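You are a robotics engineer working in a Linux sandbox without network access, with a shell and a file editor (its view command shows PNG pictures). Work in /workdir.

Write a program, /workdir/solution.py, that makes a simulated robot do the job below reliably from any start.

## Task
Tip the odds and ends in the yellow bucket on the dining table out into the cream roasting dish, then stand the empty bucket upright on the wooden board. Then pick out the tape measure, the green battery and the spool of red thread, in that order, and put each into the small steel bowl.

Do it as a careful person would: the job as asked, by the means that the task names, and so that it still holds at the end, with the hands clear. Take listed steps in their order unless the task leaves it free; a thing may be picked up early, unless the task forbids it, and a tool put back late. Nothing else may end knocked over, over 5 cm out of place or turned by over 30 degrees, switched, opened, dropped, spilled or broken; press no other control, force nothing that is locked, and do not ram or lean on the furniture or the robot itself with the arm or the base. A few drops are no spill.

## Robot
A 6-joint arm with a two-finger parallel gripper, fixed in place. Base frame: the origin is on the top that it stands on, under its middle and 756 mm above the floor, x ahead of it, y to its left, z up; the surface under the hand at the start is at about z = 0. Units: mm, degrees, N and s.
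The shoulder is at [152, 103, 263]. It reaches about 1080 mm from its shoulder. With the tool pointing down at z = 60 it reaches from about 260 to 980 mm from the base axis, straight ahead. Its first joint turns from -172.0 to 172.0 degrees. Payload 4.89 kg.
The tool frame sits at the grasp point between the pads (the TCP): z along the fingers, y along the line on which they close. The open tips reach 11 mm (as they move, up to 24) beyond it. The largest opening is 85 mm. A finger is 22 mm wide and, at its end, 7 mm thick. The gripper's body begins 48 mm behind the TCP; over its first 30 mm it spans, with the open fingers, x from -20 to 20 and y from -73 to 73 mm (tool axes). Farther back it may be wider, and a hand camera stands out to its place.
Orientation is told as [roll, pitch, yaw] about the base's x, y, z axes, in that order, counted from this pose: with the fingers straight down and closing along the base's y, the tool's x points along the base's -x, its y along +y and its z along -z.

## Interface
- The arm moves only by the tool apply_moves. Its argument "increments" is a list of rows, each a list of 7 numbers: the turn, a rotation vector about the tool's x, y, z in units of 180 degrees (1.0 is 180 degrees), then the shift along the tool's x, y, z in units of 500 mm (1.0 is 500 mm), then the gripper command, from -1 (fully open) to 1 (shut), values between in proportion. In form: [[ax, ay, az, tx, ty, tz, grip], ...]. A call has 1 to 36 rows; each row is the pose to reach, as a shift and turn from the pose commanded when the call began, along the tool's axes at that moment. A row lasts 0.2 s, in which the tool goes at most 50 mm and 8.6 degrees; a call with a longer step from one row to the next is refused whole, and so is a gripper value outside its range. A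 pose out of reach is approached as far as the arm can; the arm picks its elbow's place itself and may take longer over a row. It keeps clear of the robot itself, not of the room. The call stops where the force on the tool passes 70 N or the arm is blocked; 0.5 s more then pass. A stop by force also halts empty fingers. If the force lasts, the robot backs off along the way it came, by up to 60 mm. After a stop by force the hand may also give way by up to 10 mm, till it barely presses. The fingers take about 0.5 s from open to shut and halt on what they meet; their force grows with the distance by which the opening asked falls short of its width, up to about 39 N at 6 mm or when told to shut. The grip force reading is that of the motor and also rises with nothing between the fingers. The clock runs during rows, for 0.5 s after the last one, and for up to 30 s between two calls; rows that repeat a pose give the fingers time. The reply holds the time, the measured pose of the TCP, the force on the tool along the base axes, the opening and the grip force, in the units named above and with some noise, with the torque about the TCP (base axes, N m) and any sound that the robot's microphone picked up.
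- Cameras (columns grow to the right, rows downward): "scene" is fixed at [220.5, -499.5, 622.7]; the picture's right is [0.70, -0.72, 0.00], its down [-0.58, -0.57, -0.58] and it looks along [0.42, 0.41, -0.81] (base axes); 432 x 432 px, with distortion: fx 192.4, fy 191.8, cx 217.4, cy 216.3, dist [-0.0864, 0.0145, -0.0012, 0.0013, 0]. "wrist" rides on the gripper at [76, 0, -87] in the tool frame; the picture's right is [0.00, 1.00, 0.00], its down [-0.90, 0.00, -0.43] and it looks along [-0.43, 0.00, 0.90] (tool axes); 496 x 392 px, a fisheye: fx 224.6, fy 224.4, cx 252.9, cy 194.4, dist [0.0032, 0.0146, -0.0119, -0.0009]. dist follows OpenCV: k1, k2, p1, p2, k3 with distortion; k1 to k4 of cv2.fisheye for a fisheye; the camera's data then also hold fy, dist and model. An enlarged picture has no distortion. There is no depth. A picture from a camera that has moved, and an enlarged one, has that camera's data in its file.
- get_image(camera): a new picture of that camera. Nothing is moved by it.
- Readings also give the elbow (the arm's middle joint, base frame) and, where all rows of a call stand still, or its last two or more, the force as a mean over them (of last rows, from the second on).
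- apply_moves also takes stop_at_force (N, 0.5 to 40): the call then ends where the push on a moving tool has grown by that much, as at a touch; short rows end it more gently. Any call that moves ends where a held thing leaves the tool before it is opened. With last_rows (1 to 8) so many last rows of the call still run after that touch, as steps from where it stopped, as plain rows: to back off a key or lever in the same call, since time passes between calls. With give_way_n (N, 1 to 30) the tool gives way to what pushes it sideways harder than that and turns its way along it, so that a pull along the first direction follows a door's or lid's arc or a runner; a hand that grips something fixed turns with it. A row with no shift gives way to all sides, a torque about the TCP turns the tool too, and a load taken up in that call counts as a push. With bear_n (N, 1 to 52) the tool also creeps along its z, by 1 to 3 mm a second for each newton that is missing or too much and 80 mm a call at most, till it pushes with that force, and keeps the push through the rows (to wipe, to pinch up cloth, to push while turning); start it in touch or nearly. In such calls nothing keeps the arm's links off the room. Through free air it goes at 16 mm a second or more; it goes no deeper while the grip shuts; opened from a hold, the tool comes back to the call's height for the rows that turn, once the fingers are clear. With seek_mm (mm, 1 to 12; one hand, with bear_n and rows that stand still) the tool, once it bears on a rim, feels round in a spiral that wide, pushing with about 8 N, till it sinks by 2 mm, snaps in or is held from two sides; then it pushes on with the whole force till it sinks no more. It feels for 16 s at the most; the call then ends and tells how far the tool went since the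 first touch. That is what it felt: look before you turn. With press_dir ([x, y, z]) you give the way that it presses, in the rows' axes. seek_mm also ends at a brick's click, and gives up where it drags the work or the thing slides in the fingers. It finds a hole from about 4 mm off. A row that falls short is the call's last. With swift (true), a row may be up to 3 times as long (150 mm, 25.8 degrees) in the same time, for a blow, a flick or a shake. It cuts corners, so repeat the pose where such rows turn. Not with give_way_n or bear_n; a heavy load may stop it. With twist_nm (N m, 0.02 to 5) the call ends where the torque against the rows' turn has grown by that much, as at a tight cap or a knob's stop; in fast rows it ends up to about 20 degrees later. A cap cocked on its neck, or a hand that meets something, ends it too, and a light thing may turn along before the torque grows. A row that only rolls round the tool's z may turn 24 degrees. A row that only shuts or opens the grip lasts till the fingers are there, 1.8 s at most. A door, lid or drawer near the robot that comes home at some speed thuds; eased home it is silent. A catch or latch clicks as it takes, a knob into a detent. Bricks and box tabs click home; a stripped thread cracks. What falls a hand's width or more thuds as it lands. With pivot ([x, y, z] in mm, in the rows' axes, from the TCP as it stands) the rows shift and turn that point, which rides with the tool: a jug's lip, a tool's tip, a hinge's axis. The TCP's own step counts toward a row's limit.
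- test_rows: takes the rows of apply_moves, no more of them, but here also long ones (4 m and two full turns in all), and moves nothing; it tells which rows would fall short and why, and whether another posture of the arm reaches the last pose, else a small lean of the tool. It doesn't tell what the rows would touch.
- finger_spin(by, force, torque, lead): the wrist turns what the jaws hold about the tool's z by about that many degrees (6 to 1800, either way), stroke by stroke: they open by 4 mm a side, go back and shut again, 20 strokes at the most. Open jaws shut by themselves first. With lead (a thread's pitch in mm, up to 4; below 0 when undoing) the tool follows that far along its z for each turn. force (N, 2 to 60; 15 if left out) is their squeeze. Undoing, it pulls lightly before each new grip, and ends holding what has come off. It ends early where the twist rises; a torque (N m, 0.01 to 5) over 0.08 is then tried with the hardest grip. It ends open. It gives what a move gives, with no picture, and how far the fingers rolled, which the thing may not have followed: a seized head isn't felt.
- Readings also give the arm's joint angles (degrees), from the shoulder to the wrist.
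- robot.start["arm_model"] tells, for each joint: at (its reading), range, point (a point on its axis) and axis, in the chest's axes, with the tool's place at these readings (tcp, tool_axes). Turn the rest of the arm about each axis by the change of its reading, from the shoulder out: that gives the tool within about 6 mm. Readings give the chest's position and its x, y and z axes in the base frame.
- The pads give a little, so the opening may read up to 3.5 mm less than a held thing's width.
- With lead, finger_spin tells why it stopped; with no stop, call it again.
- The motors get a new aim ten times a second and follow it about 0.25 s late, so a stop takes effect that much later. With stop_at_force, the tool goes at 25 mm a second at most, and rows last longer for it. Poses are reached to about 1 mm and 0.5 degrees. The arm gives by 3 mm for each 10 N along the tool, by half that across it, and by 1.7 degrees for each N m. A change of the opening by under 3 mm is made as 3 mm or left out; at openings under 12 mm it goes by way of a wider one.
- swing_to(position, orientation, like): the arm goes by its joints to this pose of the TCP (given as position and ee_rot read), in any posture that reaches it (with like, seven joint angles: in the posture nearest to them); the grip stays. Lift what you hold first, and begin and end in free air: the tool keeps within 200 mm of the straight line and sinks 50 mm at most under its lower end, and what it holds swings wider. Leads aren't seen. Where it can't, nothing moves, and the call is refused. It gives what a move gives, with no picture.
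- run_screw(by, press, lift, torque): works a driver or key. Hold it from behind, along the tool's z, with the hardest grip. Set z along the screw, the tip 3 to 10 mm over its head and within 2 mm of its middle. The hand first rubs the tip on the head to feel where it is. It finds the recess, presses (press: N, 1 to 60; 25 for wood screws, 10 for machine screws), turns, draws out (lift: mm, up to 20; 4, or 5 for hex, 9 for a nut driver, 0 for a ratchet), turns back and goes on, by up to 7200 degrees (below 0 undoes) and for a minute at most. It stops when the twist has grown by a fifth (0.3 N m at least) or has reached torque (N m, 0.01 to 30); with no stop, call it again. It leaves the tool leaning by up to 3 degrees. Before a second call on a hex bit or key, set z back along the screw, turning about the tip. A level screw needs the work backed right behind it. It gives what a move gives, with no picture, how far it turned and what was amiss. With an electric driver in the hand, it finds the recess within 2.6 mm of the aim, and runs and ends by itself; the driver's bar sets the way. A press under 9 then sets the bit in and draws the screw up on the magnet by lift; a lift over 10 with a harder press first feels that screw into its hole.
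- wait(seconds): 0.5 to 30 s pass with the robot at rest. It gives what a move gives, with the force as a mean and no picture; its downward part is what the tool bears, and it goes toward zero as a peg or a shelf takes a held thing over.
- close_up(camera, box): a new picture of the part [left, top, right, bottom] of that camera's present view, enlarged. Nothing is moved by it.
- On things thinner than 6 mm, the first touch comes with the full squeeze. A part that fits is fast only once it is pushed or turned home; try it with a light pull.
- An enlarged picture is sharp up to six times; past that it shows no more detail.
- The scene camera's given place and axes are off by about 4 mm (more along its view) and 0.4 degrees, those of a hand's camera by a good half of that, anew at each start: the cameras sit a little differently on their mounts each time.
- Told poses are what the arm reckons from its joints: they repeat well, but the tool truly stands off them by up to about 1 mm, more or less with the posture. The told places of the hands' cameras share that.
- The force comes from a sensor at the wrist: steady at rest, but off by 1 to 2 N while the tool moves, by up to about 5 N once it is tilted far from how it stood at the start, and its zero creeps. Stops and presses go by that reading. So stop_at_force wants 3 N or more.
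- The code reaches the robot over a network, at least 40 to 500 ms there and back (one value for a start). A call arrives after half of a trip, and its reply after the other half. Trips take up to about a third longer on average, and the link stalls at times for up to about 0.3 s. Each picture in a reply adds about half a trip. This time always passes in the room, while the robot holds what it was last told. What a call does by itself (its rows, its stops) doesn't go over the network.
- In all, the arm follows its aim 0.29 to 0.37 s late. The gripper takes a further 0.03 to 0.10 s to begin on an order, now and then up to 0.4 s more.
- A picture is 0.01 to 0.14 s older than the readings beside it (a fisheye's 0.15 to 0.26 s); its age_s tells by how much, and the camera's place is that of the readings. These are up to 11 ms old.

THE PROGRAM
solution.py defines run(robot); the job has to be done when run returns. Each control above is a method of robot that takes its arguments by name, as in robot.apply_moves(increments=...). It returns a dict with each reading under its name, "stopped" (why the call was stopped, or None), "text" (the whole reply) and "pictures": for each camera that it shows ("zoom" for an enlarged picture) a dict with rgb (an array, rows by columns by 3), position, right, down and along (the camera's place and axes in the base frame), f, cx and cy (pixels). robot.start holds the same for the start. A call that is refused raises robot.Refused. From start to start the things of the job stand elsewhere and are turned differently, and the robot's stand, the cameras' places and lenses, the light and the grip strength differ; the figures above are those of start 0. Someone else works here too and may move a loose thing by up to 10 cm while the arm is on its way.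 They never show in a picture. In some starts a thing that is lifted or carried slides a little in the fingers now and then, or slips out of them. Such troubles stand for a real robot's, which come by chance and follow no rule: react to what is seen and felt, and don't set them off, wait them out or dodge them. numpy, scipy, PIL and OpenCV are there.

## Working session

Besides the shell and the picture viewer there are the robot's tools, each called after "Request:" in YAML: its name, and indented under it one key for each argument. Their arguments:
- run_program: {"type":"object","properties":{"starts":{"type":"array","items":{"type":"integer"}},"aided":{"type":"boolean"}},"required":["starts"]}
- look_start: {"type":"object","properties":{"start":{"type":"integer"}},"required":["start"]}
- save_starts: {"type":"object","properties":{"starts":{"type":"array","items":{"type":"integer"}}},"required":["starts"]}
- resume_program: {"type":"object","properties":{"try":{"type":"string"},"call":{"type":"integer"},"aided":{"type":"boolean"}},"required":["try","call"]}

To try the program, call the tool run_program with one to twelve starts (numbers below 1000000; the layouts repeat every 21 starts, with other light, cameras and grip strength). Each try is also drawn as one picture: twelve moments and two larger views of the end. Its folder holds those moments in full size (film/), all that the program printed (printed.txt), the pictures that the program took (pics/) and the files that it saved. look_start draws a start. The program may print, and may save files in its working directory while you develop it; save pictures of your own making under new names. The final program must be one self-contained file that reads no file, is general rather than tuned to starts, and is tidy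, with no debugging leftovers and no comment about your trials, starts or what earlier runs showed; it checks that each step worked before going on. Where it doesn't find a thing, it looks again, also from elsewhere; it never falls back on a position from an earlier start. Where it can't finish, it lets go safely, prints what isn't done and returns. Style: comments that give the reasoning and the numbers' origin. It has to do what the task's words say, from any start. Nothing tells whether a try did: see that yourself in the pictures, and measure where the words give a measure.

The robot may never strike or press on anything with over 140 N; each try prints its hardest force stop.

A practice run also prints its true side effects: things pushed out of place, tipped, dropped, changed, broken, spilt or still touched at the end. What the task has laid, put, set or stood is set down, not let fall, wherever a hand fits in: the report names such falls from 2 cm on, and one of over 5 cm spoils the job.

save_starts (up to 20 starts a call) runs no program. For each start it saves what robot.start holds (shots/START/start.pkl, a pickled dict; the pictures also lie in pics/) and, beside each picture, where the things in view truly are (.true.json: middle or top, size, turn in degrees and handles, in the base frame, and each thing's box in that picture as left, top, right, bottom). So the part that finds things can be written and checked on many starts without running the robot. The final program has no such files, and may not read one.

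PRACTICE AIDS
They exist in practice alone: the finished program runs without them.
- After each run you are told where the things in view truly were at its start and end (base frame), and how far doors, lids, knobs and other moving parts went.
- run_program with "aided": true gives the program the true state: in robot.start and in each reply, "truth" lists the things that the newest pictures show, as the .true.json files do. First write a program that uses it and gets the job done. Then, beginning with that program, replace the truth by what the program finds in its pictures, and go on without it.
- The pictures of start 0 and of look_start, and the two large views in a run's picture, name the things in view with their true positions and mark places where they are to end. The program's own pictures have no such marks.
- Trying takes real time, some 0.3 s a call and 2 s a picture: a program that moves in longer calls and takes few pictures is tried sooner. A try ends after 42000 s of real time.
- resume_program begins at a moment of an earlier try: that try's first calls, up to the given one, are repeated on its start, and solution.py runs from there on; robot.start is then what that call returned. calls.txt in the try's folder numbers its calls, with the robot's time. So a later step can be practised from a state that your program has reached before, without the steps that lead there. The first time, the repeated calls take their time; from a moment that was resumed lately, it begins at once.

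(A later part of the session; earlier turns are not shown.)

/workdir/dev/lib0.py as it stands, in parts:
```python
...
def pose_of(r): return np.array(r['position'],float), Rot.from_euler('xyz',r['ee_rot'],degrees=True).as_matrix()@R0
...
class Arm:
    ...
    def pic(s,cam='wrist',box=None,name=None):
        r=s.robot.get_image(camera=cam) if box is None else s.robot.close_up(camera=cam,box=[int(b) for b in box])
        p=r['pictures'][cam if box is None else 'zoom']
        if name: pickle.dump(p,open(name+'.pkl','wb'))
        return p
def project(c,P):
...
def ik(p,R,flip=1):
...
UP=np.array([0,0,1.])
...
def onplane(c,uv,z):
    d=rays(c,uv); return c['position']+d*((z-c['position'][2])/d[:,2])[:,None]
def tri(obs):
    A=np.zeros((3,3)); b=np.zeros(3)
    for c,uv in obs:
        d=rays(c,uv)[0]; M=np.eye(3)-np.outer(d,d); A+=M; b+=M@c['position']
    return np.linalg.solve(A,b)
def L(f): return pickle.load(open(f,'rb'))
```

View /workdir/dev/m.png

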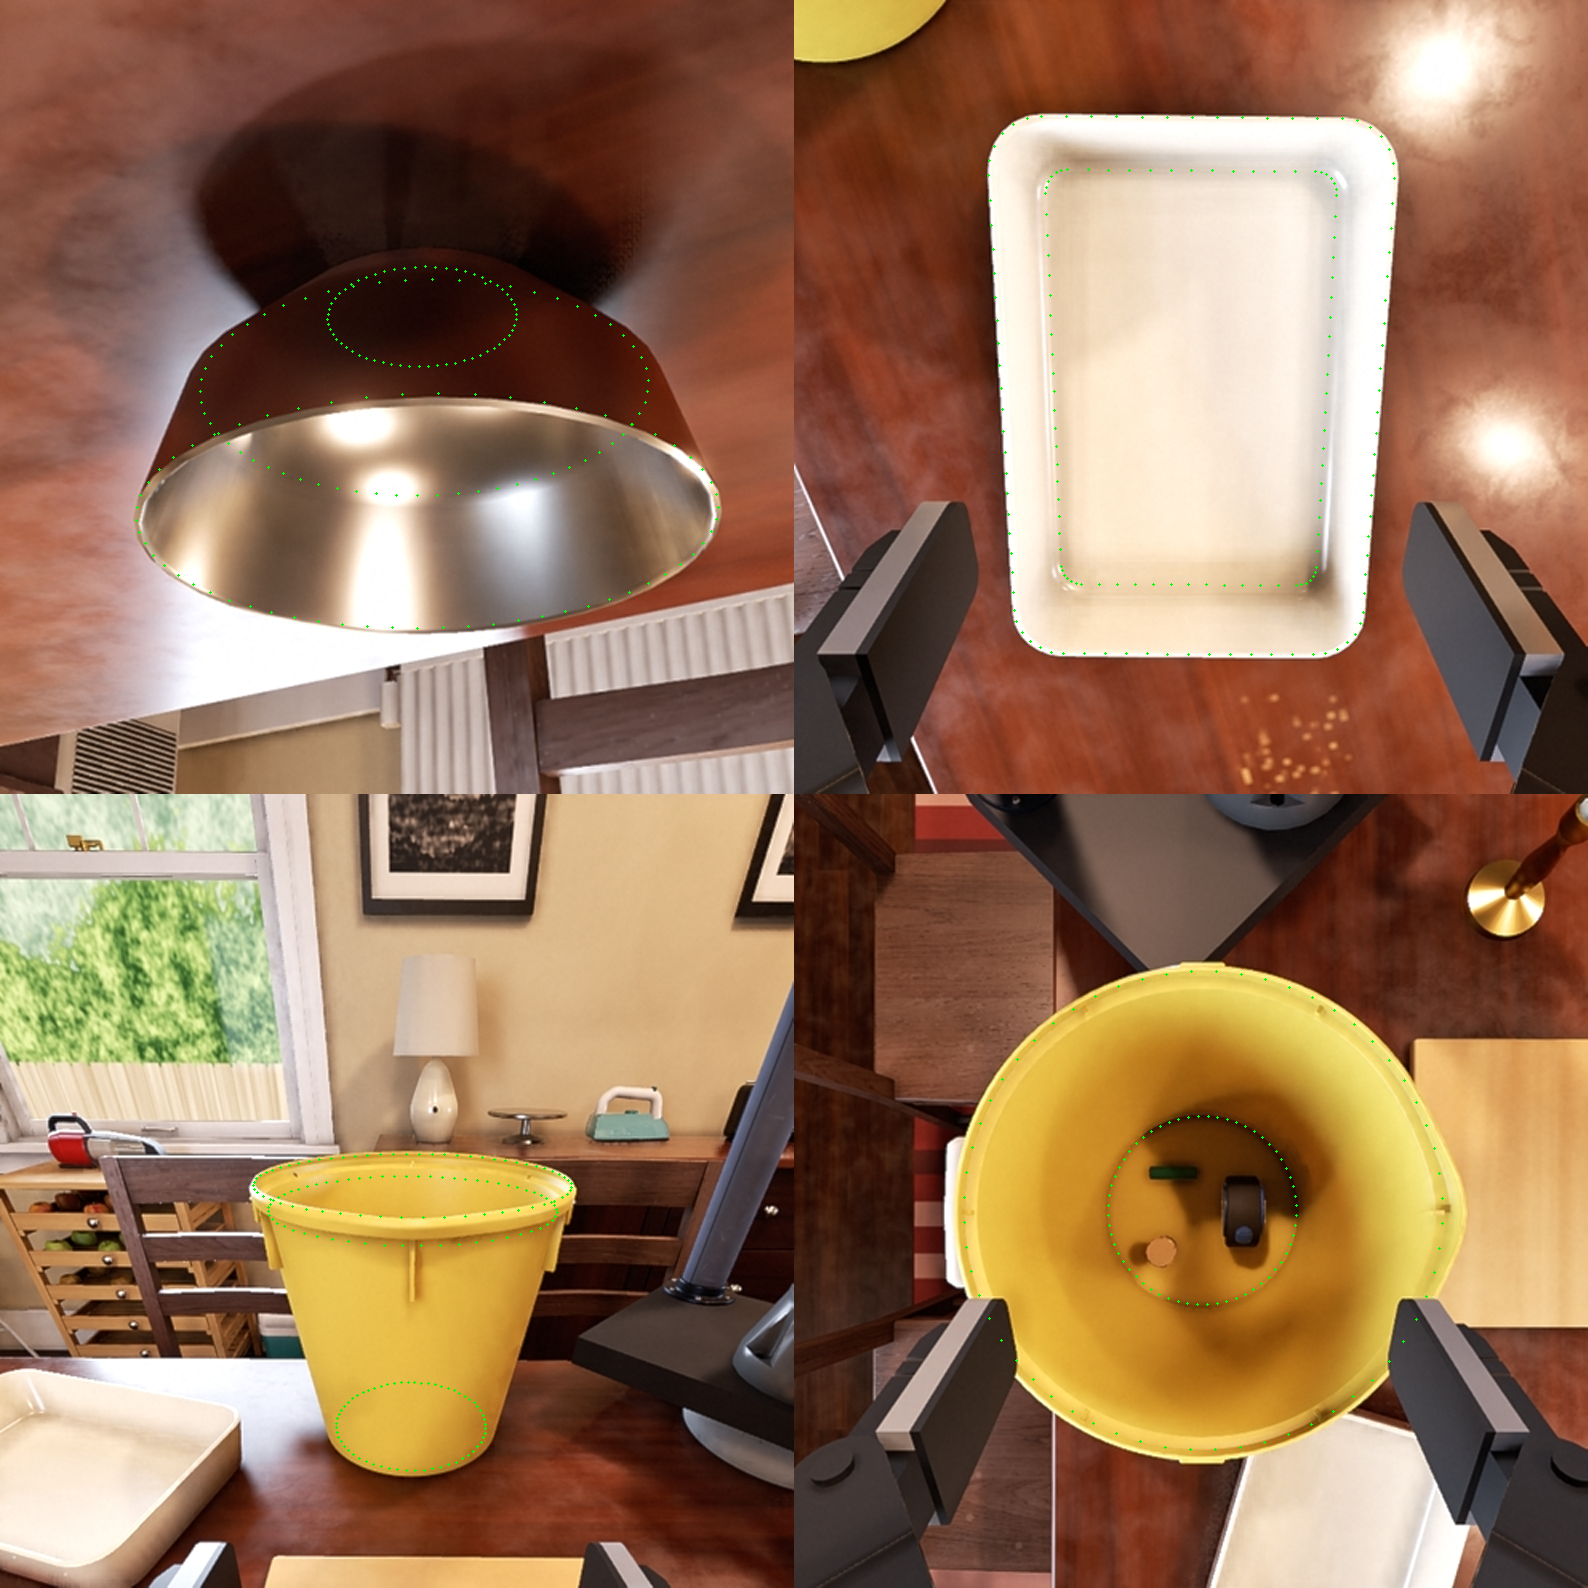

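```bash
cd /workdir
cat > dev/exp5.py <<'E'
def run(robot):
    a=Arm(robot)
    def go(p,R,**kw):
        a.p,a.R=pose_of(a.r); a.go(p,R,hold=3,**kw)
    go(a.p+[0,0,60],a.R)
    s=a.pic('scene',name='send')
    # gripper facing the scene camera
    P=np.array([560,-260,420.]); v=s['position']-P; v/=np.linalg.norm(v)
    z=-UP-(-UP@v)*v; z/=np.linalg.norm(z)
    for nm,R in (('f',np.c_[v,np.cross(z,v),z]),('s',np.c_[np.cross(v,z),v,z])):
      for g in ((-1,-0.2,0.6) if nm=='f' else (-1,)):
        go(P,R,grip=g); u,w=project(s,P-50*z)[0]
        p=a.pic('scene',box=[u-55,w-55,u+55,w+55]); p['pose']=pose_of(a.r); p['gap']=a.r['finger_gap']; pickle.dump(p,open(f'g{nm}{g}.pkl','wb'))
E
cat dev/lib0.py dev/exp5.py > solution.py; python3 - <<'E'
exec(open('/workdir/dev/lib0.py').read())
P=np.array([560,-260,420.]); v=np.array([220.5,-499.5,622.7])-P; v/=np.linalg.norm(v)
z=-UP-(-UP@v)*v; z/=np.linalg.norm(z)
for R in (np.c_[v,np.cross(z,v),z],np.c_[np.cross(v,z),v,z]): print(ik(P,R),np.linalg.det(R))
c=L('runs/003_start0/topz.pkl')
print(onplane(c,np.array([[975,797],[1145,965],[1215,955],[1375,797]])/1.6-794/1.6,105))
c=L('runs/007_start0/sur1.pkl');c2=L('runs/007_start0/sur2.pkl');c0=L('runs/007_start0/sur0.pkl');k=496/600
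print(tri([(c,[364*k,27*k]),(c2,[336*k,58*k])]),onplane(c,[[364*k,27*k]],105),onplane(c2,[[336*k,58*k],[222*k,20*k]],105),onplane(c0,[[207*k,58*k],[228*k,48*k]],105))
E
```

```text
[-31.21369856  15.69585847  76.56986967  81.22020734 113.69363632
 -64.09088893] 1.0000000000000002
[ -31.21369856   15.69585847   76.56986967   81.22020734  113.69363632
 -154.09088893] 1.0
[[ -90.68727463 -218.74800827  105.        ]
 [ 117.79327501 -217.04412227  105.        ]
 [ 154.57731491 -167.62812252  105.        ]
 [ 155.04822542   28.86001505  105.        ]]
[153.51188465 123.71937957 111.29621229] [[142.69631206 128.76717402 105.        ]] [[ 154.27024035  123.22298511  105.        ]
 [ 136.14667794 -212.03552888  105.        ]] [[-112.37217365 -214.34738812  105.        ]
 [ -75.75458743 -169.94258848  105.        ]]
```

Request:
run_program:
  starts: [0]
  aided: true

```text
start 0: the program ran to its end; ended at 12 s after 10 calls; force stops 0; side effects: none; picture: runs/008_start0/film.png
truly, at the start (base frame, mm): bucket middle [304.0, -332.0, 133.0], turned -45.0 degrees; roasting dish middle [642.0, -495.0, 30.0], turned 29.0 degrees; bread board middle [523.0, -71.0, 8.0], turned 45.0 degrees; tape measure middle [332.0, -304.0, 37.0], turned -45.0 degrees; prep bowl middle [893.0, -133.0, 30.0], turned 13.0 degrees; battery middle [255.0, -325.0, 11.0], turned -45.0 degrees; spool of thread middle [304.0, -389.0, 24.0], turned -45.0 degrees; bucket handle middle [210.0, -426.0, 238.0], turned to 93.0 degrees (shut 93.0, open -93.0); table candle middle [297.0, 127.0, 185.0], turned -45.0 degrees
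truly, at the end (base frame, mm): bucket middle [304.0, -332.0, 133.0], turned -45.0 degrees; roasting dish middle [642.0, -495.0, 30.0], turned 29.0 degrees; bread board middle [523.0, -71.0, 8.0], turned 45.0 degrees; tape measure middle [332.0, -304.0, 37.0], turned -45.0 degrees; prep bowl middle [893.0, -133.0, 30.0], turned 13.0 degrees; battery middle [255.0, -325.0, 11.0], turned -45.0 degrees; spool of thread middle [304.0, -389.0, 24.0], turned -45.0 degrees; bucket handle middle [210.0, -426.0, 238.0], turned to 93.0 degrees (shut 93.0, open -93.0)
truly, parts that move: bucket handle turns from 93 (shut) to -93 (open) degrees: 93 at the start, 93 to 93 on the way, 93 at the end
```

```bash
cd /workdir; cat > dev/t.py <<'E'
exec(open('/workdir/dev/lib0.py').read())
ims=[]
for f,ax in (('gf-1',1),('gf-0.2',1),('gf0.6',1),('gs-1',0)):
    c=L(f'runs/008_start0/{f}.pkl'); p,R=c['pose']; print(f,c['gap'])
    s=3; a,z=np.meshgrid(np.arange(-110,110,1/s),np.arange(-150,40,1/s))
    P=p+a.reshape(-1,1)*R[:,ax]+z.reshape(-1,1)*R[:,2]
    uv=project(c,P).reshape(*a.shape,2).astype(np.float32)
    im=cv2.remap(c['rgb'][:,:,::-1].copy(),uv[...,0],uv[...,1],cv2.INTER_CUBIC); im=(255*(im/255.)**0.6).astype(np.uint8)
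    for g in range(-100,110,20):
        x=(g+110)*s; im[::3,x]=(0,255,0); cv2.putText(im,str(g),(x,12),0,0.4,(0,255,255),1)
    for g in range(-140,40,20):
        y=(g+150)*s; im[y,::3]=(0,255,0); cv2.putText(im,str(g),(0,y),0,0.4,(0,255,255),1)
    ims.append(im)
cv2.imwrite('dev/m.png',np.vstack([np.hstack(ims[:2]),np.hstack(ims[2:])]))
E
python3 dev/t.py
```

```text
gf-1 85.2
gf-0.2 51.1
gf0.6 17.2
gs-1 85.2
```

View /workdir/dev/m.png

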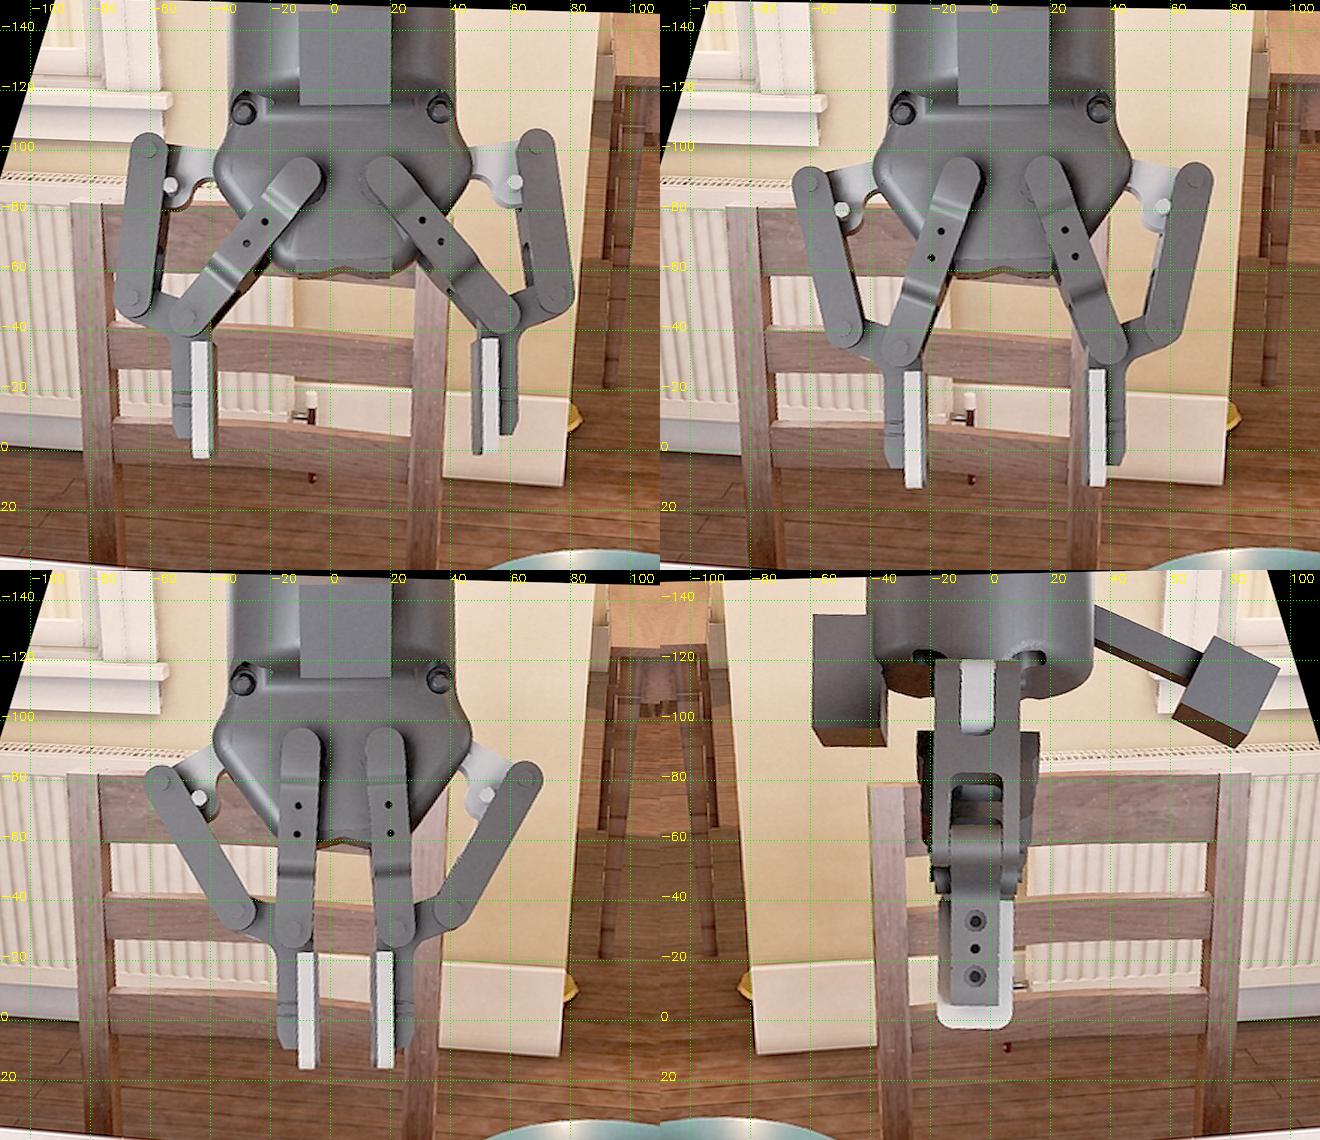

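```bash
cd /workdir
cat > dev/t.py <<'E'
exec(open('/workdir/dev/lib0.py').read())
import json,glob
rows={}
for d in sorted(glob.glob('shots/*')):
    S=L(d+'/start.pkl'); T={}
    for c in ['scene','wrist']:
        for t in json.load(open(f'{d}/pics/000_{c}.true.json'))['things']: T[t['name']]=t
    for cam in ['scene','wrist']:
        c=S['pictures'][cam]; im=c['rgb'].astype(float)
        vis={t['name'] for t in json.load(open(f'{d}/pics/000_{cam}.true.json'))['things']}
        for n,z,rad in (('bread board',16,90),('roasting dish',30,70),('prep bowl',61,55),('bucket',265,120),('table',0,0)):
            rng=np.random.default_rng(0); a=rng.uniform(0,6.28,400); r=np.sqrt(rng.uniform(0,1,400))*rad
            if n=='table':
                r=rng.uniform(100,140,400); t=T['prep bowl']
            elif n not in vis: continue
            else: t=T[n]
            uv=project(c,np.c_[t['centre'][0]+r*np.cos(a),t['centre'][1]+r*np.sin(a),r*0+z]).round().astype(int)
            ok=(uv[:,0]>=0)&(uv[:,1]>=0)&(uv[:,0]<im.shape[1])&(uv[:,1]<(im.shape[0] if cam=='scene' else 225))
            if n in('table','prep bowl') and cam=='wrist': ok=(uv[:,0]>185)&(uv[:,0]<320)&(uv[:,1]<330)&(uv[:,1]>0)
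            if ok.mean()<0.6: continue
            p=im[uv[ok,1],uv[ok,0]]+1
            rows.setdefault(n,[]).append(np.median(np.c_[p[:,1]/p[:,0],p[:,2]/p[:,1],p.max(1)],0))
for n,v in rows.items():
    v=np.array(v); print(n,len(v))
    for i,k in enumerate(('G/R','B/G','max')): print('   ',k,np.round(np.percentile(v[:,i],[0,3,10,50,90,97,100]),2))
E
python3 dev/t.py
```

```text
bread board 82
    G/R [0.7  0.76 0.78 0.82 0.89 0.91 1.01]
    B/G [0.28 0.4  0.5  0.63 0.7  0.92 1.04]
    max [ 58.5   85.15 187.05 224.5  247.   255.57 256.  ]
roasting dish 68
    G/R [0.88 0.89 0.9  0.94 0.98 1.   1.04]
    B/G [0.85 0.86 0.87 0.91 0.94 0.98 1.  ]
    max [211.   219.   225.7  241.75 256.   256.   256.  ]
prep bowl 70
    G/R [0.79 0.81 0.82 0.86 0.89 0.92 0.97]
    B/G [0.78 0.79 0.8  0.84 0.88 0.91 0.96]
    max [ 46.   128.28 137.95 159.5  184.1  197.4  227.  ]
bucket 69
    G/R [0.61 0.64 0.65 0.7  0.79 0.82 1.  ]
    B/G [0.23 0.23 0.25 0.28 0.35 0.54 1.  ]
    max [  2.    87.04 132.6  174.   204.4  216.   255.  ]
table 71
    G/R [0.46 0.49 0.51 0.58 0.7  0.76 0.95]
    B/G [0.59 0.63 0.68 0.74 0.8  0.83 0.98]
    max [ 94.   112.05 117.   140.   163.   177.3  226.  ]
```

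```bash
mkdir -p /workdir/dev/src; cd /workdir/dev/src; cat > 00_head.py <<'E'
"""Tip the bucket out into the dish, stand it on the board, move three things into the bowl.

Units are mm, degrees and N, in the robot's base frame (table top at z = 0) unless a
comment says otherwise. The sizes of the things are their measured outer sizes; where
they stand is always taken from this run's pictures.
"""
from collections import namedtuple

import cv2
import numpy as np
from scipy import ndimage, optimize, spatial
from scipy.spatial.transform import Rotation


class Unfinished(Exception):
    """A step failed and could not be put right."""


E
cat > 10_geometry.py <<'E'
# ---------------------------------------------------------------- geometry

UP = np.array([0.0, 0.0, 1.0])
FINGERS_DOWN = np.diag([-1.0, 1.0, -1.0])       # the tool's axes where ee_rot reads zero


class Pose(namedtuple("Pose", "p R")):
    """A place p and a matrix R whose columns are the axes."""

    def apply(self, points):
        return np.asarray(points) @ self.R.T + self.p

    def local(self, points):
        return (np.asarray(points) - self.p) @ self.R

    def then(self, other):
        """The pose that `other`, given in this frame, has in the outer one."""
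        return Pose(self.apply(other.p), self.R @ other.R)

    def inverse(self):
        return Pose(-self.p @ self.R, self.R.T)

    def shifted(self, by):
        return Pose(self.p + by, self.R)

    @property
    def yaw(self):
        return np.degrees(np.arctan2(self.R[1, 0], self.R[0, 0]))


def turn(axis, angle):
    axis = np.asarray(axis, float)
    return Rotation.from_rotvec(axis / np.linalg.norm(axis) * np.radians(angle)).as_matrix()


def heading(angle):
    return np.array([np.cos(np.radians(angle)), np.sin(np.radians(angle)), 0.0])


def bearing(vector):
    return np.degrees(np.arctan2(vector[1], vector[0]))


def wrap(angle):
    return (angle + 180.0) % 360.0 - 180.0


def standing(x, y, yaw=0.0, z=0.0):
    return Pose(np.array([x, y, z], float), turn(UP, yaw))


def tilt_of(pose):
    return np.degrees(np.arccos(np.clip(pose.R[2, 2], -1, 1)))


def apart(a, b):
    """Level distance between two poses."""
    return float(np.hypot(*(a.p - b.p)[:2]))


def angle_between(a, b):
    return np.degrees(np.arccos(np.clip((np.trace(a.R.T @ b.R) - 1) / 2, -1, 1)))


def blend(a, b, share):
    step = Rotation.from_matrix(a.R.T @ b.R).as_rotvec()
    return Pose(a.p + (b.p - a.p) * share, a.R @ Rotation.from_rotvec(step * share).as_matrix())


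def line(a, b, count):
    return [blend(a, b, s) for s in np.linspace(0, 1, count)]


def stack(poses):
    return np.array([x.p for x in poses]), np.array([x.R for x in poses])


def ramp(values, zero, one):
    return np.clip((values - zero) / (one - zero), 0.0, 1.0)


def ring(radius, z, count=48):
    a = np.linspace(0, 2 * np.pi, count, endpoint=False)
    return np.c_[radius * np.cos(a), radius * np.sin(a), np.full(count, float(z))]


def rounded_box(half_x, half_y, corner, z, step=12.0):
    """Points round a level rectangle with rounded corners, anticlockwise."""
    knots = []
    for k, (sx, sy) in enumerate(((1, 1), (-1, 1), (-1, -1), (1, -1))):
        middle = np.array([sx * (half_x - corner), sy * (half_y - corner), z])
        knots += [middle + corner * heading(90 * k + a) for a in (0, 22.5, 45, 67.5, 90)]
    points = []
    for a, b in zip(knots, knots[1:] + knots[:1]):
        points += list(np.linspace(a, b, int(np.linalg.norm(b - a) / step) + 1, endpoint=False))
    return np.array(points)


def box_distance(points, half_x, half_y, corner=0.0):
    """Signed level distance from a rounded rectangle about the origin (below 0 inside)."""
    d = np.abs(points[..., :2]) - [half_x - corner, half_y - corner]
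    return np.linalg.norm(np.maximum(d, 0), axis=-1) + np.minimum(d.max(-1), 0) - corner


# ---------------------------------------------------------------- the things

# Bucket: origin under its middle, +x towards the spout, the handle folded down at -x.
BUCKET_HEIGHT, BUCKET_RIM, BUCKET_FOOT, BUCKET_SPOUT = 265.0, 136.5, 102.0, 146.0
BUCKET_HANDLE = 158.0                           # the handle's white grip reaches this far out
BUCKET_SKIN = np.vstack([ring(BUCKET_FOOT, 0, 24), ring(111, 80, 24), ring(120, 160, 24),
                         ring(140, 215, 24), ring(BUCKET_RIM + 2, BUCKET_HEIGHT, 24),
                         [[BUCKET_SPOUT, 0, BUCKET_HEIGHT], [-BUCKET_HANDLE, 0, 238], [0, 0, 0]]])
# Dish and board: origin under the middle, the long side along y.
DISH_HALF, DISH_CORNER, DISH_HEIGHT, DISH_FLOOR = (110.0, 160.0), 30.0, 60.0, 5.0
BOARD_HALF, BOARD_HEIGHT = (120.0, 150.0), 16.0
BOWL_RIM, BOWL_HEIGHT = 70.0, 61.0


E
cat > 20_arm.py <<'E'
# ---------------------------------------------------------------- the arm's shape

# Link lengths, read off robot.start["arm_model"]. The upper arm and forearm work in an
# upright plane through the first joint's axis; the offsets are sideways from that plane.
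SHOULDER = np.array([60.0, 0.0, 263.0])
UPPER_ARM, FOREARM, WRIST_LINK, HAND_LENGTH = 425.0, 392.0, 100.0, 242.0
UPPER_ARM_OFFSET, FOREARM_OFFSET, WRIST_OFFSET = 138.0, 7.0, 134.0
FULL_STRETCH = 806.0                            # of 817: the elbow stays bent by 19 degrees
# The joints' ranges less 3 degrees. The fifth is kept 20 degrees from 0 and 180, where the
# wrist is singular and the fourth joint would have to whip round.
JOINT_LOW = np.array([-167.0, -92.0, 18.0, -63.0, 20.0, -172.0])
JOINT_HIGH = np.array([167.0, 109.0, 158.0, 270.0, 160.0, 172.0])
CAMERA_PLACE = np.array([76.0, 0.0, -87.0])     # tool frame
CAMERA_PITCH = 25.56                            # its view leans this far towards the fingers
MAX_GAP = 85.2

# Spheres that cover the hand, as x, y, z, radius in the tool frame: body, camera, the box
# opposite the camera, and the fingers' links. The pads are left to the finer finger model.
HAND_SPHERES = np.array([[0, 0, -250, 44], [0, 0, -205, 44], [0, 0, -160, 44], [0, 0, -118, 44],
                         [77, 0, -100, 25], [52, 0, -118, 18], [-46, 0, -104, 25],
                         [0, 52, -86, 22], [0, -52, -86, 22], [0, 0, -75, 26]], float)
FINGER_SPHERES = np.array([[0, s * y, z, r] for s in (1, -1)
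                           for y, z, r in ((58, -48, 20), (48, -18, 14), (46, 2, 12))], float)


def plane_axes(q1):
    out = np.c_[np.cos(q1), np.sin(q1), np.zeros_like(q1)]
    return out, np.cross(UP, out)


def to_posture(p, R):
    """Tool poses as postures: first joint, reach and height of the forearm's end from the
    shoulder, slope of the wrist link, fifth and sixth joint (angles in radians)."""
    wrist = p - HAND_LENGTH * R[:, :, 2] - SHOULDER
    distance = np.maximum(np.hypot(wrist[:, 0], wrist[:, 1]), WRIST_OFFSET)
    q1 = np.arctan2(wrist[:, 1], wrist[:, 0]) - np.arcsin(WRIST_OFFSET / distance)
    out, side = plane_axes(q1)
    link = np.cross(R[:, :, 2], side)
    sine = np.maximum(np.linalg.norm(link, axis=1), 1e-9)
    link /= sine[:, None]
    end = wrist - WRIST_LINK * link
    return np.c_[q1, np.sum(end * out, 1), end[:, 2],
                 np.arctan2(-link[:, 2], np.sum(link * out, 1)),
                 np.arctan2(sine, np.sum(R[:, :, 2] * side, 1)),
                 np.arctan2(np.sum(R[:, :, 1] * link, 1), -np.sum(R[:, :, 0] * link, 1))]


def from_posture(posture):
    q1, reach, height, slope, q5, q6 = (posture[:, [k]] for k in range(6))
    out, side = plane_axes(q1[:, 0])
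    link = np.cos(slope) * out - np.sin(slope) * UP
    z = np.cos(q5) * side + np.sin(q5) * np.cross(side, link)
    x = -np.cos(q6) * link - np.sin(q6) * np.cross(link, z) * -1
    p = (SHOULDER + reach * out + height * UP + WRIST_OFFSET * side + WRIST_LINK * link
         + HAND_LENGTH * z)
    return p, np.stack([x, np.cross(z, x), z], axis=2)


def joints_of(posture):
    """Joint angles in degrees, elbow up."""
    q1, reach, height, slope, q5, q6 = posture.T
    cosine = (reach ** 2 + height ** 2 - UPPER_ARM ** 2 - FOREARM ** 2) / (2 * UPPER_ARM * FOREARM)
    q3 = np.arccos(np.clip(cosine, -1, 1))
    q2 = np.arctan2(reach, height) - np.arctan2(FOREARM * np.sin(q3),
                                                UPPER_ARM + FOREARM * np.cos(q3))
    return np.degrees(np.c_[q1, q2, q3, q2 + q3 - slope, q5, q6])


def joint_room(posture):
    """Degrees left to the nearest joint limit for each posture (below 0: out of range)."""
    q = joints_of(posture)
    return np.minimum(q - JOINT_LOW, JOINT_HIGH - q).min(1)


def arm_spheres(p, R, fingers=True):
    """Centres (poses x spheres x 3) and radii of spheres that cover the arm and the hand."""
    posture = to_posture(p, R)
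    out, side = plane_axes(posture[:, 0])
    q2 = np.radians(joints_of(posture)[:, [1]])
    elbow = SHOULDER + UPPER_ARM * (np.sin(q2) * out + np.cos(q2) * UP)
    end = SHOULDER + posture[:, [1]] * out + posture[:, [2]] * UP
    # From, to, count, radius at both ends; the radii are those of the housings and tubes.
    links = ((SHOULDER + UPPER_ARM_OFFSET * side, elbow + UPPER_ARM_OFFSET * side, 10, 56, 56),
             (elbow + 150 * side, elbow + FOREARM_OFFSET * side, 5, 60, 58),
             (elbow + FOREARM_OFFSET * side, end + FOREARM_OFFSET * side, 12, 50, 42),
             (end - 12 * side, end + WRIST_OFFSET * side, 5, 44, 44),
             (end + WRIST_OFFSET * side, p - HAND_LENGTH * R[:, :, 2], 4, 46, 44))
    centres = [np.linspace(a, b, n, axis=1) for a, b, n, _, _ in links]
    radii = [np.linspace(r0, r1, n) for _, _, n, r0, r1 in links]
    hand = np.vstack([HAND_SPHERES, FINGER_SPHERES]) if fingers else HAND_SPHERES
    centres.append(p[:, None] + hand[:, :3] @ R.transpose(0, 2, 1))
    return np.concatenate(centres, axis=1), np.concatenate(radii + [hand[:, 3]])


LINK_SPHERES = 36                               # so many of those spheres come before the hand


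def tip_reach(gap):
    """How far the fingertips are beyond the TCP: they swing on 57.5 mm links, which gives
    the stated 11 mm when open and 24 mm when shut."""
    return np.sqrt(57.5 ** 2 - (gap / 2 - 5.7) ** 2) - 33.0


def finger_boxes(gap):
    """The fingers and the palm as boxes (low corner, high corner) in the tool frame."""
    tip, boxes = tip_reach(gap), [([-20, -38, -95], [20, 38, -50])]
    # Half width, thickness outwards from the pad's face, and from and to behind the tip.
    for width, thick, near, far in ((11, 7.5, 0, 7), (11, 13, 7, 40), (17, 17, 40, 47),
                                    (15, 31, 47, 66)):
        boxes.append(([-width, gap / 2, tip - far], [width, gap / 2 + thick, tip - near]))
        boxes.append(([-width, -gap / 2 - thick, tip - far], [width, -gap / 2, tip - near]))
    return np.array(boxes, float)


def box_skin(low, high, step):
    axes = [np.linspace(a, b, max(2, int(round((b - a) / step)) + 1)) for a, b in zip(low, high)]
    grid = np.stack(np.meshgrid(*axes, indexing="ij"), -1).reshape(-1, 3)
    return grid[((grid == low) | (grid == high)).any(1)]


# ---------------------------------------------------------------- what stands in the way

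Block = namedtuple("Block", "pose half_x half_y corner bottom top")


def post(x, y, radius, top, bottom=0.0):
    return Block(standing(x, y), radius, radius, radius, bottom, top)


# The robot's own base plate, pedestal and camera mast.
ROBOT_STAND = [Block(standing(22, -45), 136, 174, 0, 0, 110), post(60, 0, 78, 330),
               post(-76, -170, 35, 1200)]


class World:
    """Where the things are thought to be, and how far points are from them."""

    def __init__(self):
        self.bucket = self.dish = self.board = self.bowl = None
        self.others = []                        # blocks round whatever else is on the table

    def blocks(self, skip=()):
        found = ROBOT_STAND + self.others
        if self.bucket is not None and "bucket" not in skip:
            x, y, z = self.bucket.p
            grip = self.bucket.then(Pose(np.array([-145.0, 0, 0]), np.eye(3)))
            found = found + [post(x, y, 120, z + 150), post(x, y, 143, z + BUCKET_HEIGHT, z + 150),
                             Block(grip, 14, 48, 10, z + 222, z + 252)]
        if self.dish is not None and "dish" not in skip:
            found = found + [Block(self.dish, *DISH_HALF, DISH_CORNER, 0, DISH_HEIGHT)]
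        if self.board is not None and "board" not in skip:
            found = found + [Block(self.board, *BOARD_HALF, 0, 0, BOARD_HEIGHT)]
        if self.bowl is not None and "bowl" not in skip:
            found = found + [post(*self.bowl.p[:2], BOWL_RIM, BOWL_HEIGHT)]
        return found

    def distance(self, points, skip=()):
        z = points[..., 2]
        best = np.full(z.shape, 1e3) if "table" in skip else z.copy()
        for block in self.blocks(skip):
            level = box_distance(block.pose.local(points), block.half_x, block.half_y, block.corner)
            upright = np.maximum(block.bottom - z, z - block.top)
            outside = np.hypot(np.maximum(level, 0), np.maximum(upright, 0))
            best = np.minimum(best, outside + np.minimum(np.maximum(level, upright), 0))
        return best

    def arm_room(self, p, R, skip=(), fingers=True):
        """For each tool pose, the least gap between the arm and the things."""
        centres, radii = arm_spheres(p, R, fingers)
        gaps = self.distance(centres, skip) - radii
        return gaps[:, 2:].min(1)               # the first two spheres sit on the pedestal

    def path_room(self, poses, skip=(), fingers=True):
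        """The same along a path; far below 0 where the joints can't follow it."""
        p, R = stack(poses)
        posture = to_posture(p, R)
        room = np.where(joint_room(posture) < 0, -1e3, self.arm_room(p, R, skip, fingers))
        jumps = np.abs(np.diff(posture[:, [0, 3, 5]], axis=0)).max(1, initial=0) > np.pi / 2
        room[1:][jumps] = -1e3
        return room

    def bucket_room(self, buckets, grip, skip=()):
        """Least gap round a held bucket (to the things and to the arm's links) for each pose."""
        p, R = stack(buckets)
        room = self.distance(p[:, None] + BUCKET_SKIN @ R.transpose(0, 2, 1), ("bucket",) + skip)
        centres, radii = arm_spheres(*stack([b.then(grip) for b in buckets]))
        local = (centres[:, :LINK_SPHERES] - p[:, None]) @ R
        level = np.hypot(local[..., 0], local[..., 1]) - BUCKET_RIM - 6
        upright = np.maximum(-local[..., 2], local[..., 2] - BUCKET_HEIGHT)
        links = np.hypot(np.maximum(level, 0), np.maximum(upright, 0)) - radii[:LINK_SPHERES]
        return np.minimum(room.min(1), links.min(1))


E
cd /workdir; cat > dev/t.py <<'E'
import glob
for f in ['00_head','10_geometry','20_arm']: exec(open(f'/workdir/dev/src/{f}.py').read())
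for p,e,q in [([325.8, -354.0, 448.7],[0.2, 25.7, -44.8],[-65.8, 6.4, 0.0, 80.3, 62.4, 98.7, -19.0]),([693.7, -187.2, 171.8],[0.6, -35.9, 12.6],[-38.3, 27.7, 0.0, 115.1, 166.8, 62.5, -45.2])]:
    R=Rotation.from_euler('xyz',e,degrees=True).as_matrix()@FINGERS_DOWN
    c=to_posture(np.array([p]),R[None]); print(joints_of(c).round(1),q); p2,R2=from_posture(c); print(p2-p,abs(R2-R).max())
print(arm_spheres(np.array([p]),R[None])[0].shape)
E
python3 dev/t.py
```

```text
[[-65.8   6.4  80.3  62.4  98.7 -19.1]] [-65.8, 6.4, 0.0, 80.3, 62.4, 98.7, -19.0]
[[5.68434189e-14 0.00000000e+00 5.68434189e-14]] 2.220446049250313e-16
[[-38.3  27.7 115.1 166.9  62.5 -45.1]] [-38.3, 27.7, 0.0, 115.1, 166.8, 62.5, -45.2]
[[0.00000000e+00 2.84217094e-14 5.68434189e-14]] 1.1102230246251565e-16
(1, 52, 3)
```

```bash
cd /workdir/dev/src; sed -i 's/    x = -np.cos(q6) \* link - np.sin(q6) \* np.cross(link, z) \* -1/    x = np.sin(q6) * np.cross(link, z) - np.cos(q6) * link/' 20_arm.py; cat > 30_plan.py <<'E'
# ---------------------------------------------------------------- planning the free moves

WANTED_ROOM = 30.0                              # covers the errors of the pictures and the models


def shortfall(room):
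    """How badly a path cuts into the wanted room, beyond what its two ends dictate."""
    steps = np.arange(len(room))
    due = np.minimum(room[0] + 4.0 * steps, room[-1] + 4.0 * steps[::-1])
    return float(np.max(np.minimum(due - 3.0, WANTED_ROOM) - room).clip(0))


def plan_transit(world, start, goal, load=None):
    """Tool poses from start to goal: straight if that is free, else in a raised arc.

    `load` holds points of a carried thing, in the tool frame. Returns None if all are blocked.
    """
    count = 8 + int(max(np.linalg.norm(goal.p - start.p) / 25, angle_between(start, goal) / 5))
    paths = [line(start, goal, count)]
    ends = to_posture(*stack([start, goal]))
    count += int(np.degrees(np.abs(ends[1] - ends[0])[[0, 3, 5]].max()) / 5)
    for lift in (0, 50, 100, 170, 250, 350):
        rise = int(lift / 20)
        share = np.r_[np.zeros(rise), np.linspace(0, 1, count), np.ones(rise)]
        posture = ends[0] + share[:, None] * (ends[1] - ends[0])
        up = np.minimum(np.arange(len(share)), np.arange(len(share))[::-1]).clip(0, rise)
        top = ends[:, 2].min() + lift
        posture[:, 2] += np.maximum(top - posture[:, 2], 0) * up / max(rise, 1)
        posture[:, 2] = posture[:, 2].clip(None, FULL_STRETCH - 60)
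        posture[1:-1, 1] = np.minimum(posture[1:-1, 1],
                                      np.sqrt(FULL_STRETCH ** 2 - posture[1:-1, 2] ** 2) - 1)
        paths.append([Pose(*x) for x in zip(*from_posture(posture))])
    best, best_cost = None, 22.0
    for path in paths:
        room = world.path_room(path)
        room[0] = max(room[0], room[1] - 20)    # the arm is there already, whatever the model says
        if load is not None:
            p, R = stack(path)
            room = np.minimum(room, world.distance(p[:, None] + load @ R.transpose(0, 2, 1)).min(1))
        cost = shortfall(room) if room.min() > -100 else 1e3
        if cost < best_cost:
            best, best_cost = path, cost
        if cost == 0:
            break
    return best


def camera_pose(target, course, pitch, distance, spin=0.0):
    """The tool pose that aims the hand camera at target from this distance.

    The view is `pitch` degrees off the vertical towards `course`; spin turns the tool about it.
    """
    view = turn(np.cross(heading(course), UP), pitch)
    R = view @ turn(UP, course + spin) @ FINGERS_DOWN @ turn([0, 1, 0], CAMERA_PITCH)
    return Pose(np.asarray(target, float) + distance * view[:, 2] - R @ CAMERA_PLACE, R)


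def plan_look(world, now, target, distance, wish=(0.0, 0.0), avoid=()):
    """The reachable viewpoint on target that is nearest to the wished (course, pitch).

    Viewpoints close to those in `avoid` (camera places) are passed over.
    """
    outward = bearing(target - SHOULDER)
    wanted = turn(np.cross(heading(wish[0]), UP), wish[1])[:, 2]
    views = [(0.0, outward)] + [(pitch, outward + c) for pitch in (12, 24, 36, 48)
                                for c in range(-180, 180, 30)]
    poses, costs = [], []
    for pitch, course in views:
        off = np.degrees(np.arccos(min(1.0, wanted @ turn(np.cross(heading(course), UP), pitch)[:, 2])))
        for swing in (0, -45, 45, -90, 90):
            for scale in (1.0, 1.3):
                poses.append(camera_pose(target, course, pitch, distance * scale,
                                         outward + swing - course))
                costs.append(off + 0.12 * abs(swing) + 40 * (scale - 1))
    p, R = stack(poses)
    room = np.where(joint_room(to_posture(p, R)) < 2, -1e3, world.arm_room(p, R))
    costs = np.array(costs) + 2.0 * np.maximum(WANTED_ROOM - room, 0)
    for place in avoid:
        costs += 100 * (np.linalg.norm(p + R @ CAMERA_PLACE - place, axis=1) < 0.25 * distance)
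    for k in np.argsort(costs)[:12]:
        path = plan_transit(world, now, poses[k]) if room[k] > 12 else None
        if path:
            return path
    return None


# ---------------------------------------------------------------- planning with the bucket

# The fingers straddle the wall, leaning as it does, with the rim deep between them: the full
# bucket levers on them with up to 1.3 N m, which only the whole length of the pads can bear.
RIM_DEPTH, WALL_LEAN = 36.0, 7.0
CARRY_HEIGHT = 105.0                            # of the foot: over dish and bowl, sag included
FULL_TILT, LEAST_TILT = 124, 106                # things slide out by about 100 degrees

Hold = namedtuple("Hold", "angle grip")         # where on the rim, and the tool in the bucket's frame


def rim_hold(angle, side):
    """The hold at this angle from the spout; side (1 or -1) says where the camera is."""
    out = heading(angle)
    lean = turn(np.cross(UP, out), WALL_LEAN)
    y, z = side * lean @ out, -lean @ UP
    radius = 135.0 if angle == 180 else 127.0   # at 180 the handle's grip is clasped too
    return Hold(angle, Pose(out * radius + UP * (BUCKET_HEIGHT - RIM_DEPTH),
                            np.c_[np.cross(y, z), y, z]))


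def dish_run(dish, course):
    """Distance from the dish's middle to its inner wall along this course."""
    along = np.abs(dish.R.T @ heading(course))[:2]
    return float(np.min((np.array(DISH_HALF) - 10) / np.maximum(along, 1e-6)))


def tipping_path(world, hold, course, ahead, tilts):
    """Bucket poses that tip it towards `course`, over the side opposite the fingers.

    It starts upright, `ahead` mm past the dish's middle, where the hand camera sees the dish.
    From 70 degrees on (the wall is level at 84) the lip stays over the dish, well back from
    the middle to give the things room to roll, and as low as the dish's rim allows.
    """
    forward = heading(course)
    lip = heading(hold.angle + 180) * (BUCKET_SPOUT if hold.angle == 180 else BUCKET_RIM)
    lip[2] = BUCKET_HEIGHT
    upright = turn(UP, course - hold.angle - 180)
    back = -0.5 * dish_run(world.dish, course)
    path = []
    for tilt in tilts:
        R = turn(np.cross(UP, forward), tilt) @ upright
        along = back + (ahead + BUCKET_SPOUT - back) * ramp(tilt, 70.0, 0.0)
        pose = Pose(world.dish.p + along * forward - R @ lip, R)
        # The bucket sags in the fingers by up to 9 degrees until its weight swings under them.
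        gap = 13.0 + (CARRY_HEIGHT - DISH_HEIGHT - 13.0) * ramp(tilt, 85.0, 45.0)
        path.append(pose.shifted(UP * (DISH_HEIGHT + gap - pose.apply(BUCKET_SKIN)[:, 2].min())))
    return path


Tipping = namedtuple("Tipping", "cost course ahead limit")


def plan_tipping(world, hold):
    """The ways to tip the bucket with this hold, best first."""
    tilts = np.r_[0:100:10, 100:FULL_TILT + 1:3]
    options = []
    for course in world.dish.yaw + np.arange(0, 360, 15):
        for ahead in (200, 130, 50, -40):
            path = tipping_path(world, hold, course, ahead, tilts)
            # The lip is meant to come close to the dish; the arm must keep off it all the same.
            room = np.minimum(world.path_room([b.then(hold.grip) for b in path], ("bucket",)),
                              world.bucket_room(path, hold.grip, ("dish", "bowl")))
            good = int(np.argmax(np.r_[room, -1] < 12))
            if good == 0 or tilts[good - 1] < LEAST_TILT:
                continue
            limit = tilts[good - 1]
            cost = (0.25 * (160 - dish_run(world.dish, course)) + 1.5 * max(115 - limit, 0)
                    + 0.3 * (FULL_TILT - limit) + max(45 - room[:good].min(), 0)
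                    + 0.04 * (200 - ahead))
            options.append(Tipping(cost, course, ahead, limit))
    return sorted(options)


def plan_carry(world, hold, start, goal):
    """Upright bucket poses from start to goal, as low as is free; None if there is no way."""
    sixth = to_posture(*stack([b.then(hold.grip) for b in (start, goal)]))
    # The bucket's turn is what the first and sixth joints do together, so it may be the long way.
    rough = np.degrees((sixth[1, 0] - sixth[0, 0]) - (sixth[1, 5] - sixth[0, 5]))
    spin = rough + wrap(goal.yaw - start.yaw - rough)
    count = 4 + int(max(apart(start, goal) / 20, abs(spin) / 5))
    share = np.linspace(0, 1, count)
    across = np.cross(UP, goal.p - start.p) / max(apart(start, goal), 1.0)
    best, best_cost = None, 40.0
    for height in (0, 70, 210):
        for bow in (0, 70, -70, 150, -150):
            path = []
            for s in share:
                x, y, z = start.p + s * (goal.p - start.p) + bow * np.sin(np.pi * s) * across
                path.append(standing(x, y, start.yaw + s * spin, z + height))
            if height:
                path = line(start, path[0], 8)[:-1] + path + line(path[-1], goal, 8)[1:]
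            room = np.minimum(world.path_room([b.then(hold.grip) for b in path], ("bucket",)),
                              world.bucket_room(path, hold.grip) - 10)
            cost = 2 * shortfall(room) + 0.08 * height + 0.02 * abs(bow)
            if room.min() > 0 and cost < best_cost:
                best, best_cost = path, cost
            if best_cost == 0:
                return best
    return best


def raised(bucket, height=CARRY_HEIGHT):
    return standing(*bucket.p[:2], bucket.yaw, height)


def plan_hold(world, now, to_tip):
    """A hold on the standing bucket that the arm can take, and the way to just above it.

    The handle's side comes first: there the fingers also keep the handle from swinging, and
    the things leave over the spout. The other places are bare wall, clear of the handle's wire.
    """
    for angles in ((180,), (30, -30, 60, -60)):
        options = []
        for hold in (rim_hold(a, side) for a in angles for side in (1, -1)):
            tool = world.bucket.then(hold.grip)
            above = tool.shifted(-100 * tool.R[:, 2])
            lift = [b.then(hold.grip) for b in line(world.bucket, raised(world.bucket), 4)]
            if world.path_room([above] + lift, ("bucket",)).min() < 15:
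                continue
            cost = 0.05 * abs(joints_of(to_posture(*stack([tool])))[0, 5])
            if to_tip:
                ways = (w for w in plan_tipping(world, hold)[:8] if plan_carry(
                    world, hold, raised(world.bucket),
                    tipping_path(world, hold, w.course, w.ahead, [0])[0]))
                way = next(ways, None)
                if way is None:
                    continue
                cost += way.cost
            path = plan_transit(world, now, above)
            if path:
                options.append((cost, hold, path))
        if options:
            return min(options, key=lambda o: o[0])[1:]
    raise Unfinished("no hold on the bucket's rim is within reach")


def plan_standing(world, hold, start, spot):
    """The way to over `spot` on the board, by way of a pose from which the hand camera sees it.

    Returns the path to that viewpoint and the bucket's pose over the spot, or None.
    """
    options = []
    for yaw in range(0, 360, 20):
        over = standing(*spot[:2], yaw, CARRY_HEIGHT)
        down = [b.then(hold.grip) for b in line(over, raised(over, BOARD_HEIGHT), 3)]
        room = world.path_room(down, ("bucket",))
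        limits = joint_room(to_posture(*stack(down))).min()
        if room.min() < 20 or limits < 6:
            continue
        for aside in (170, 90, 0):
            view = over.shifted(-aside * over.R @ heading(hold.angle))
            options.append((apart(start, view) / 10 + abs(wrap(yaw - start.yaw)) / 8
                            + (170 - aside) / 4, view, over))
    for _, view, over in sorted(options, key=lambda o: o[0]):
        path = plan_carry(world, hold, start, view)
        if path and plan_carry(world, hold, view, over):
            return path, over
    return None


E
cd /workdir; cat > dev/layouts.py <<'E'
import json,pickle,numpy as np
def truth(s):
    T={}
    for k in (s%21,s%21+21):
        try:
            for c in ['scene','wrist']:
                for t in json.load(open(f'/workdir/shots/{k}/pics/000_{c}.true.json'))['things']: T.setdefault(t['name'],t)
        except FileNotFoundError: pass
    return T
def make_world(s,g):
    T=truth(s); w=g['World'](); st=g['standing']
    f=lambda n,d=0: st(*T[n]['centre'][:2],T[n]['yaw']+d)
    w.bucket=f('bucket',90); w.dish=f('roasting dish'); w.board=f('bread board'); w.bowl=f('prep bowl')
    B=f('bucket'); B0=st(304,-332,-45)
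    for (x,y),r,h in (((297,127),45,265),((509,340),45,265),((764,127),140,105)):
        p=B.apply(B0.local([x,y,0])); w.others.append(g['post'](p[0],p[1],r,h))
    return w
E
cat > dev/t.py <<'E'
import time,sys
sys.path.insert(0,'dev'); import layouts
for f in ['00_head','10_geometry','20_arm','30_plan']: exec(open(f'/workdir/dev/src/{f}.py').read())
for s in range(21):
    w=layouts.make_world(s,globals()); t=time.time()
    now=camera_pose([560,-250,0],-30,0,650)
    look=plan_look(w,now,w.bucket.p+[0,0,265],300)
    hold,path=plan_hold(w,look[-1],True)
    way=plan_tipping(w,hold)[0]
    hov=tipping_path(w,hold,way.course,way.ahead,[0])[0]
    c=plan_carry(w,hold,raised(w.bucket),hov)
    st=plan_standing(w,hold,hov,w.board.p)
    w.bucket=standing(*w.board.p[:2],st[1].yaw,16)
    # bowl reach
    best=[]
    for lean in (0,10,20,25,30,35,40,50):
        P=[Pose(w.bowl.p+[0,0,45],turn(np.cross(heading(c_),UP),lean)@turn(UP,y)@FINGERS_DOWN) for c_ in range(0,360,15) for y in range(0,360,15)]
        p,R=stack(P); room=np.where(joint_room(to_posture(p,R))<0,-99,w.arm_room(p,R,('bowl',),False)); best.append(int(room.max()))
    print(s,hold.angle,'cost %.0f rel %.0f run %.0f ahead %d lim %d'%(way.cost,wrap(way.course-bearing(w.dish.p-SHOULDER)),dish_run(w.dish,way.course),way.ahead,way.limit),'carry z',max(b.p[2] for b in c),'stand',round(apart(st[0][-1],st[1])),max(b.p[2] for b in st[0]),'bowl r %.0f'%np.hypot(*(w.bowl.p-SHOULDER)[:2]),best,'%.1fs'%(time.time()-t))
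E
python3 dev/t.py
```

```text
Traceback (most recent call last):
  File "/workdir/dev/t.py", line 8, in <module>
    hold,path=plan_hold(w,look[-1],True)
                          ~~~~^^^^
TypeError: 'NoneType' object is not subscriptable
```

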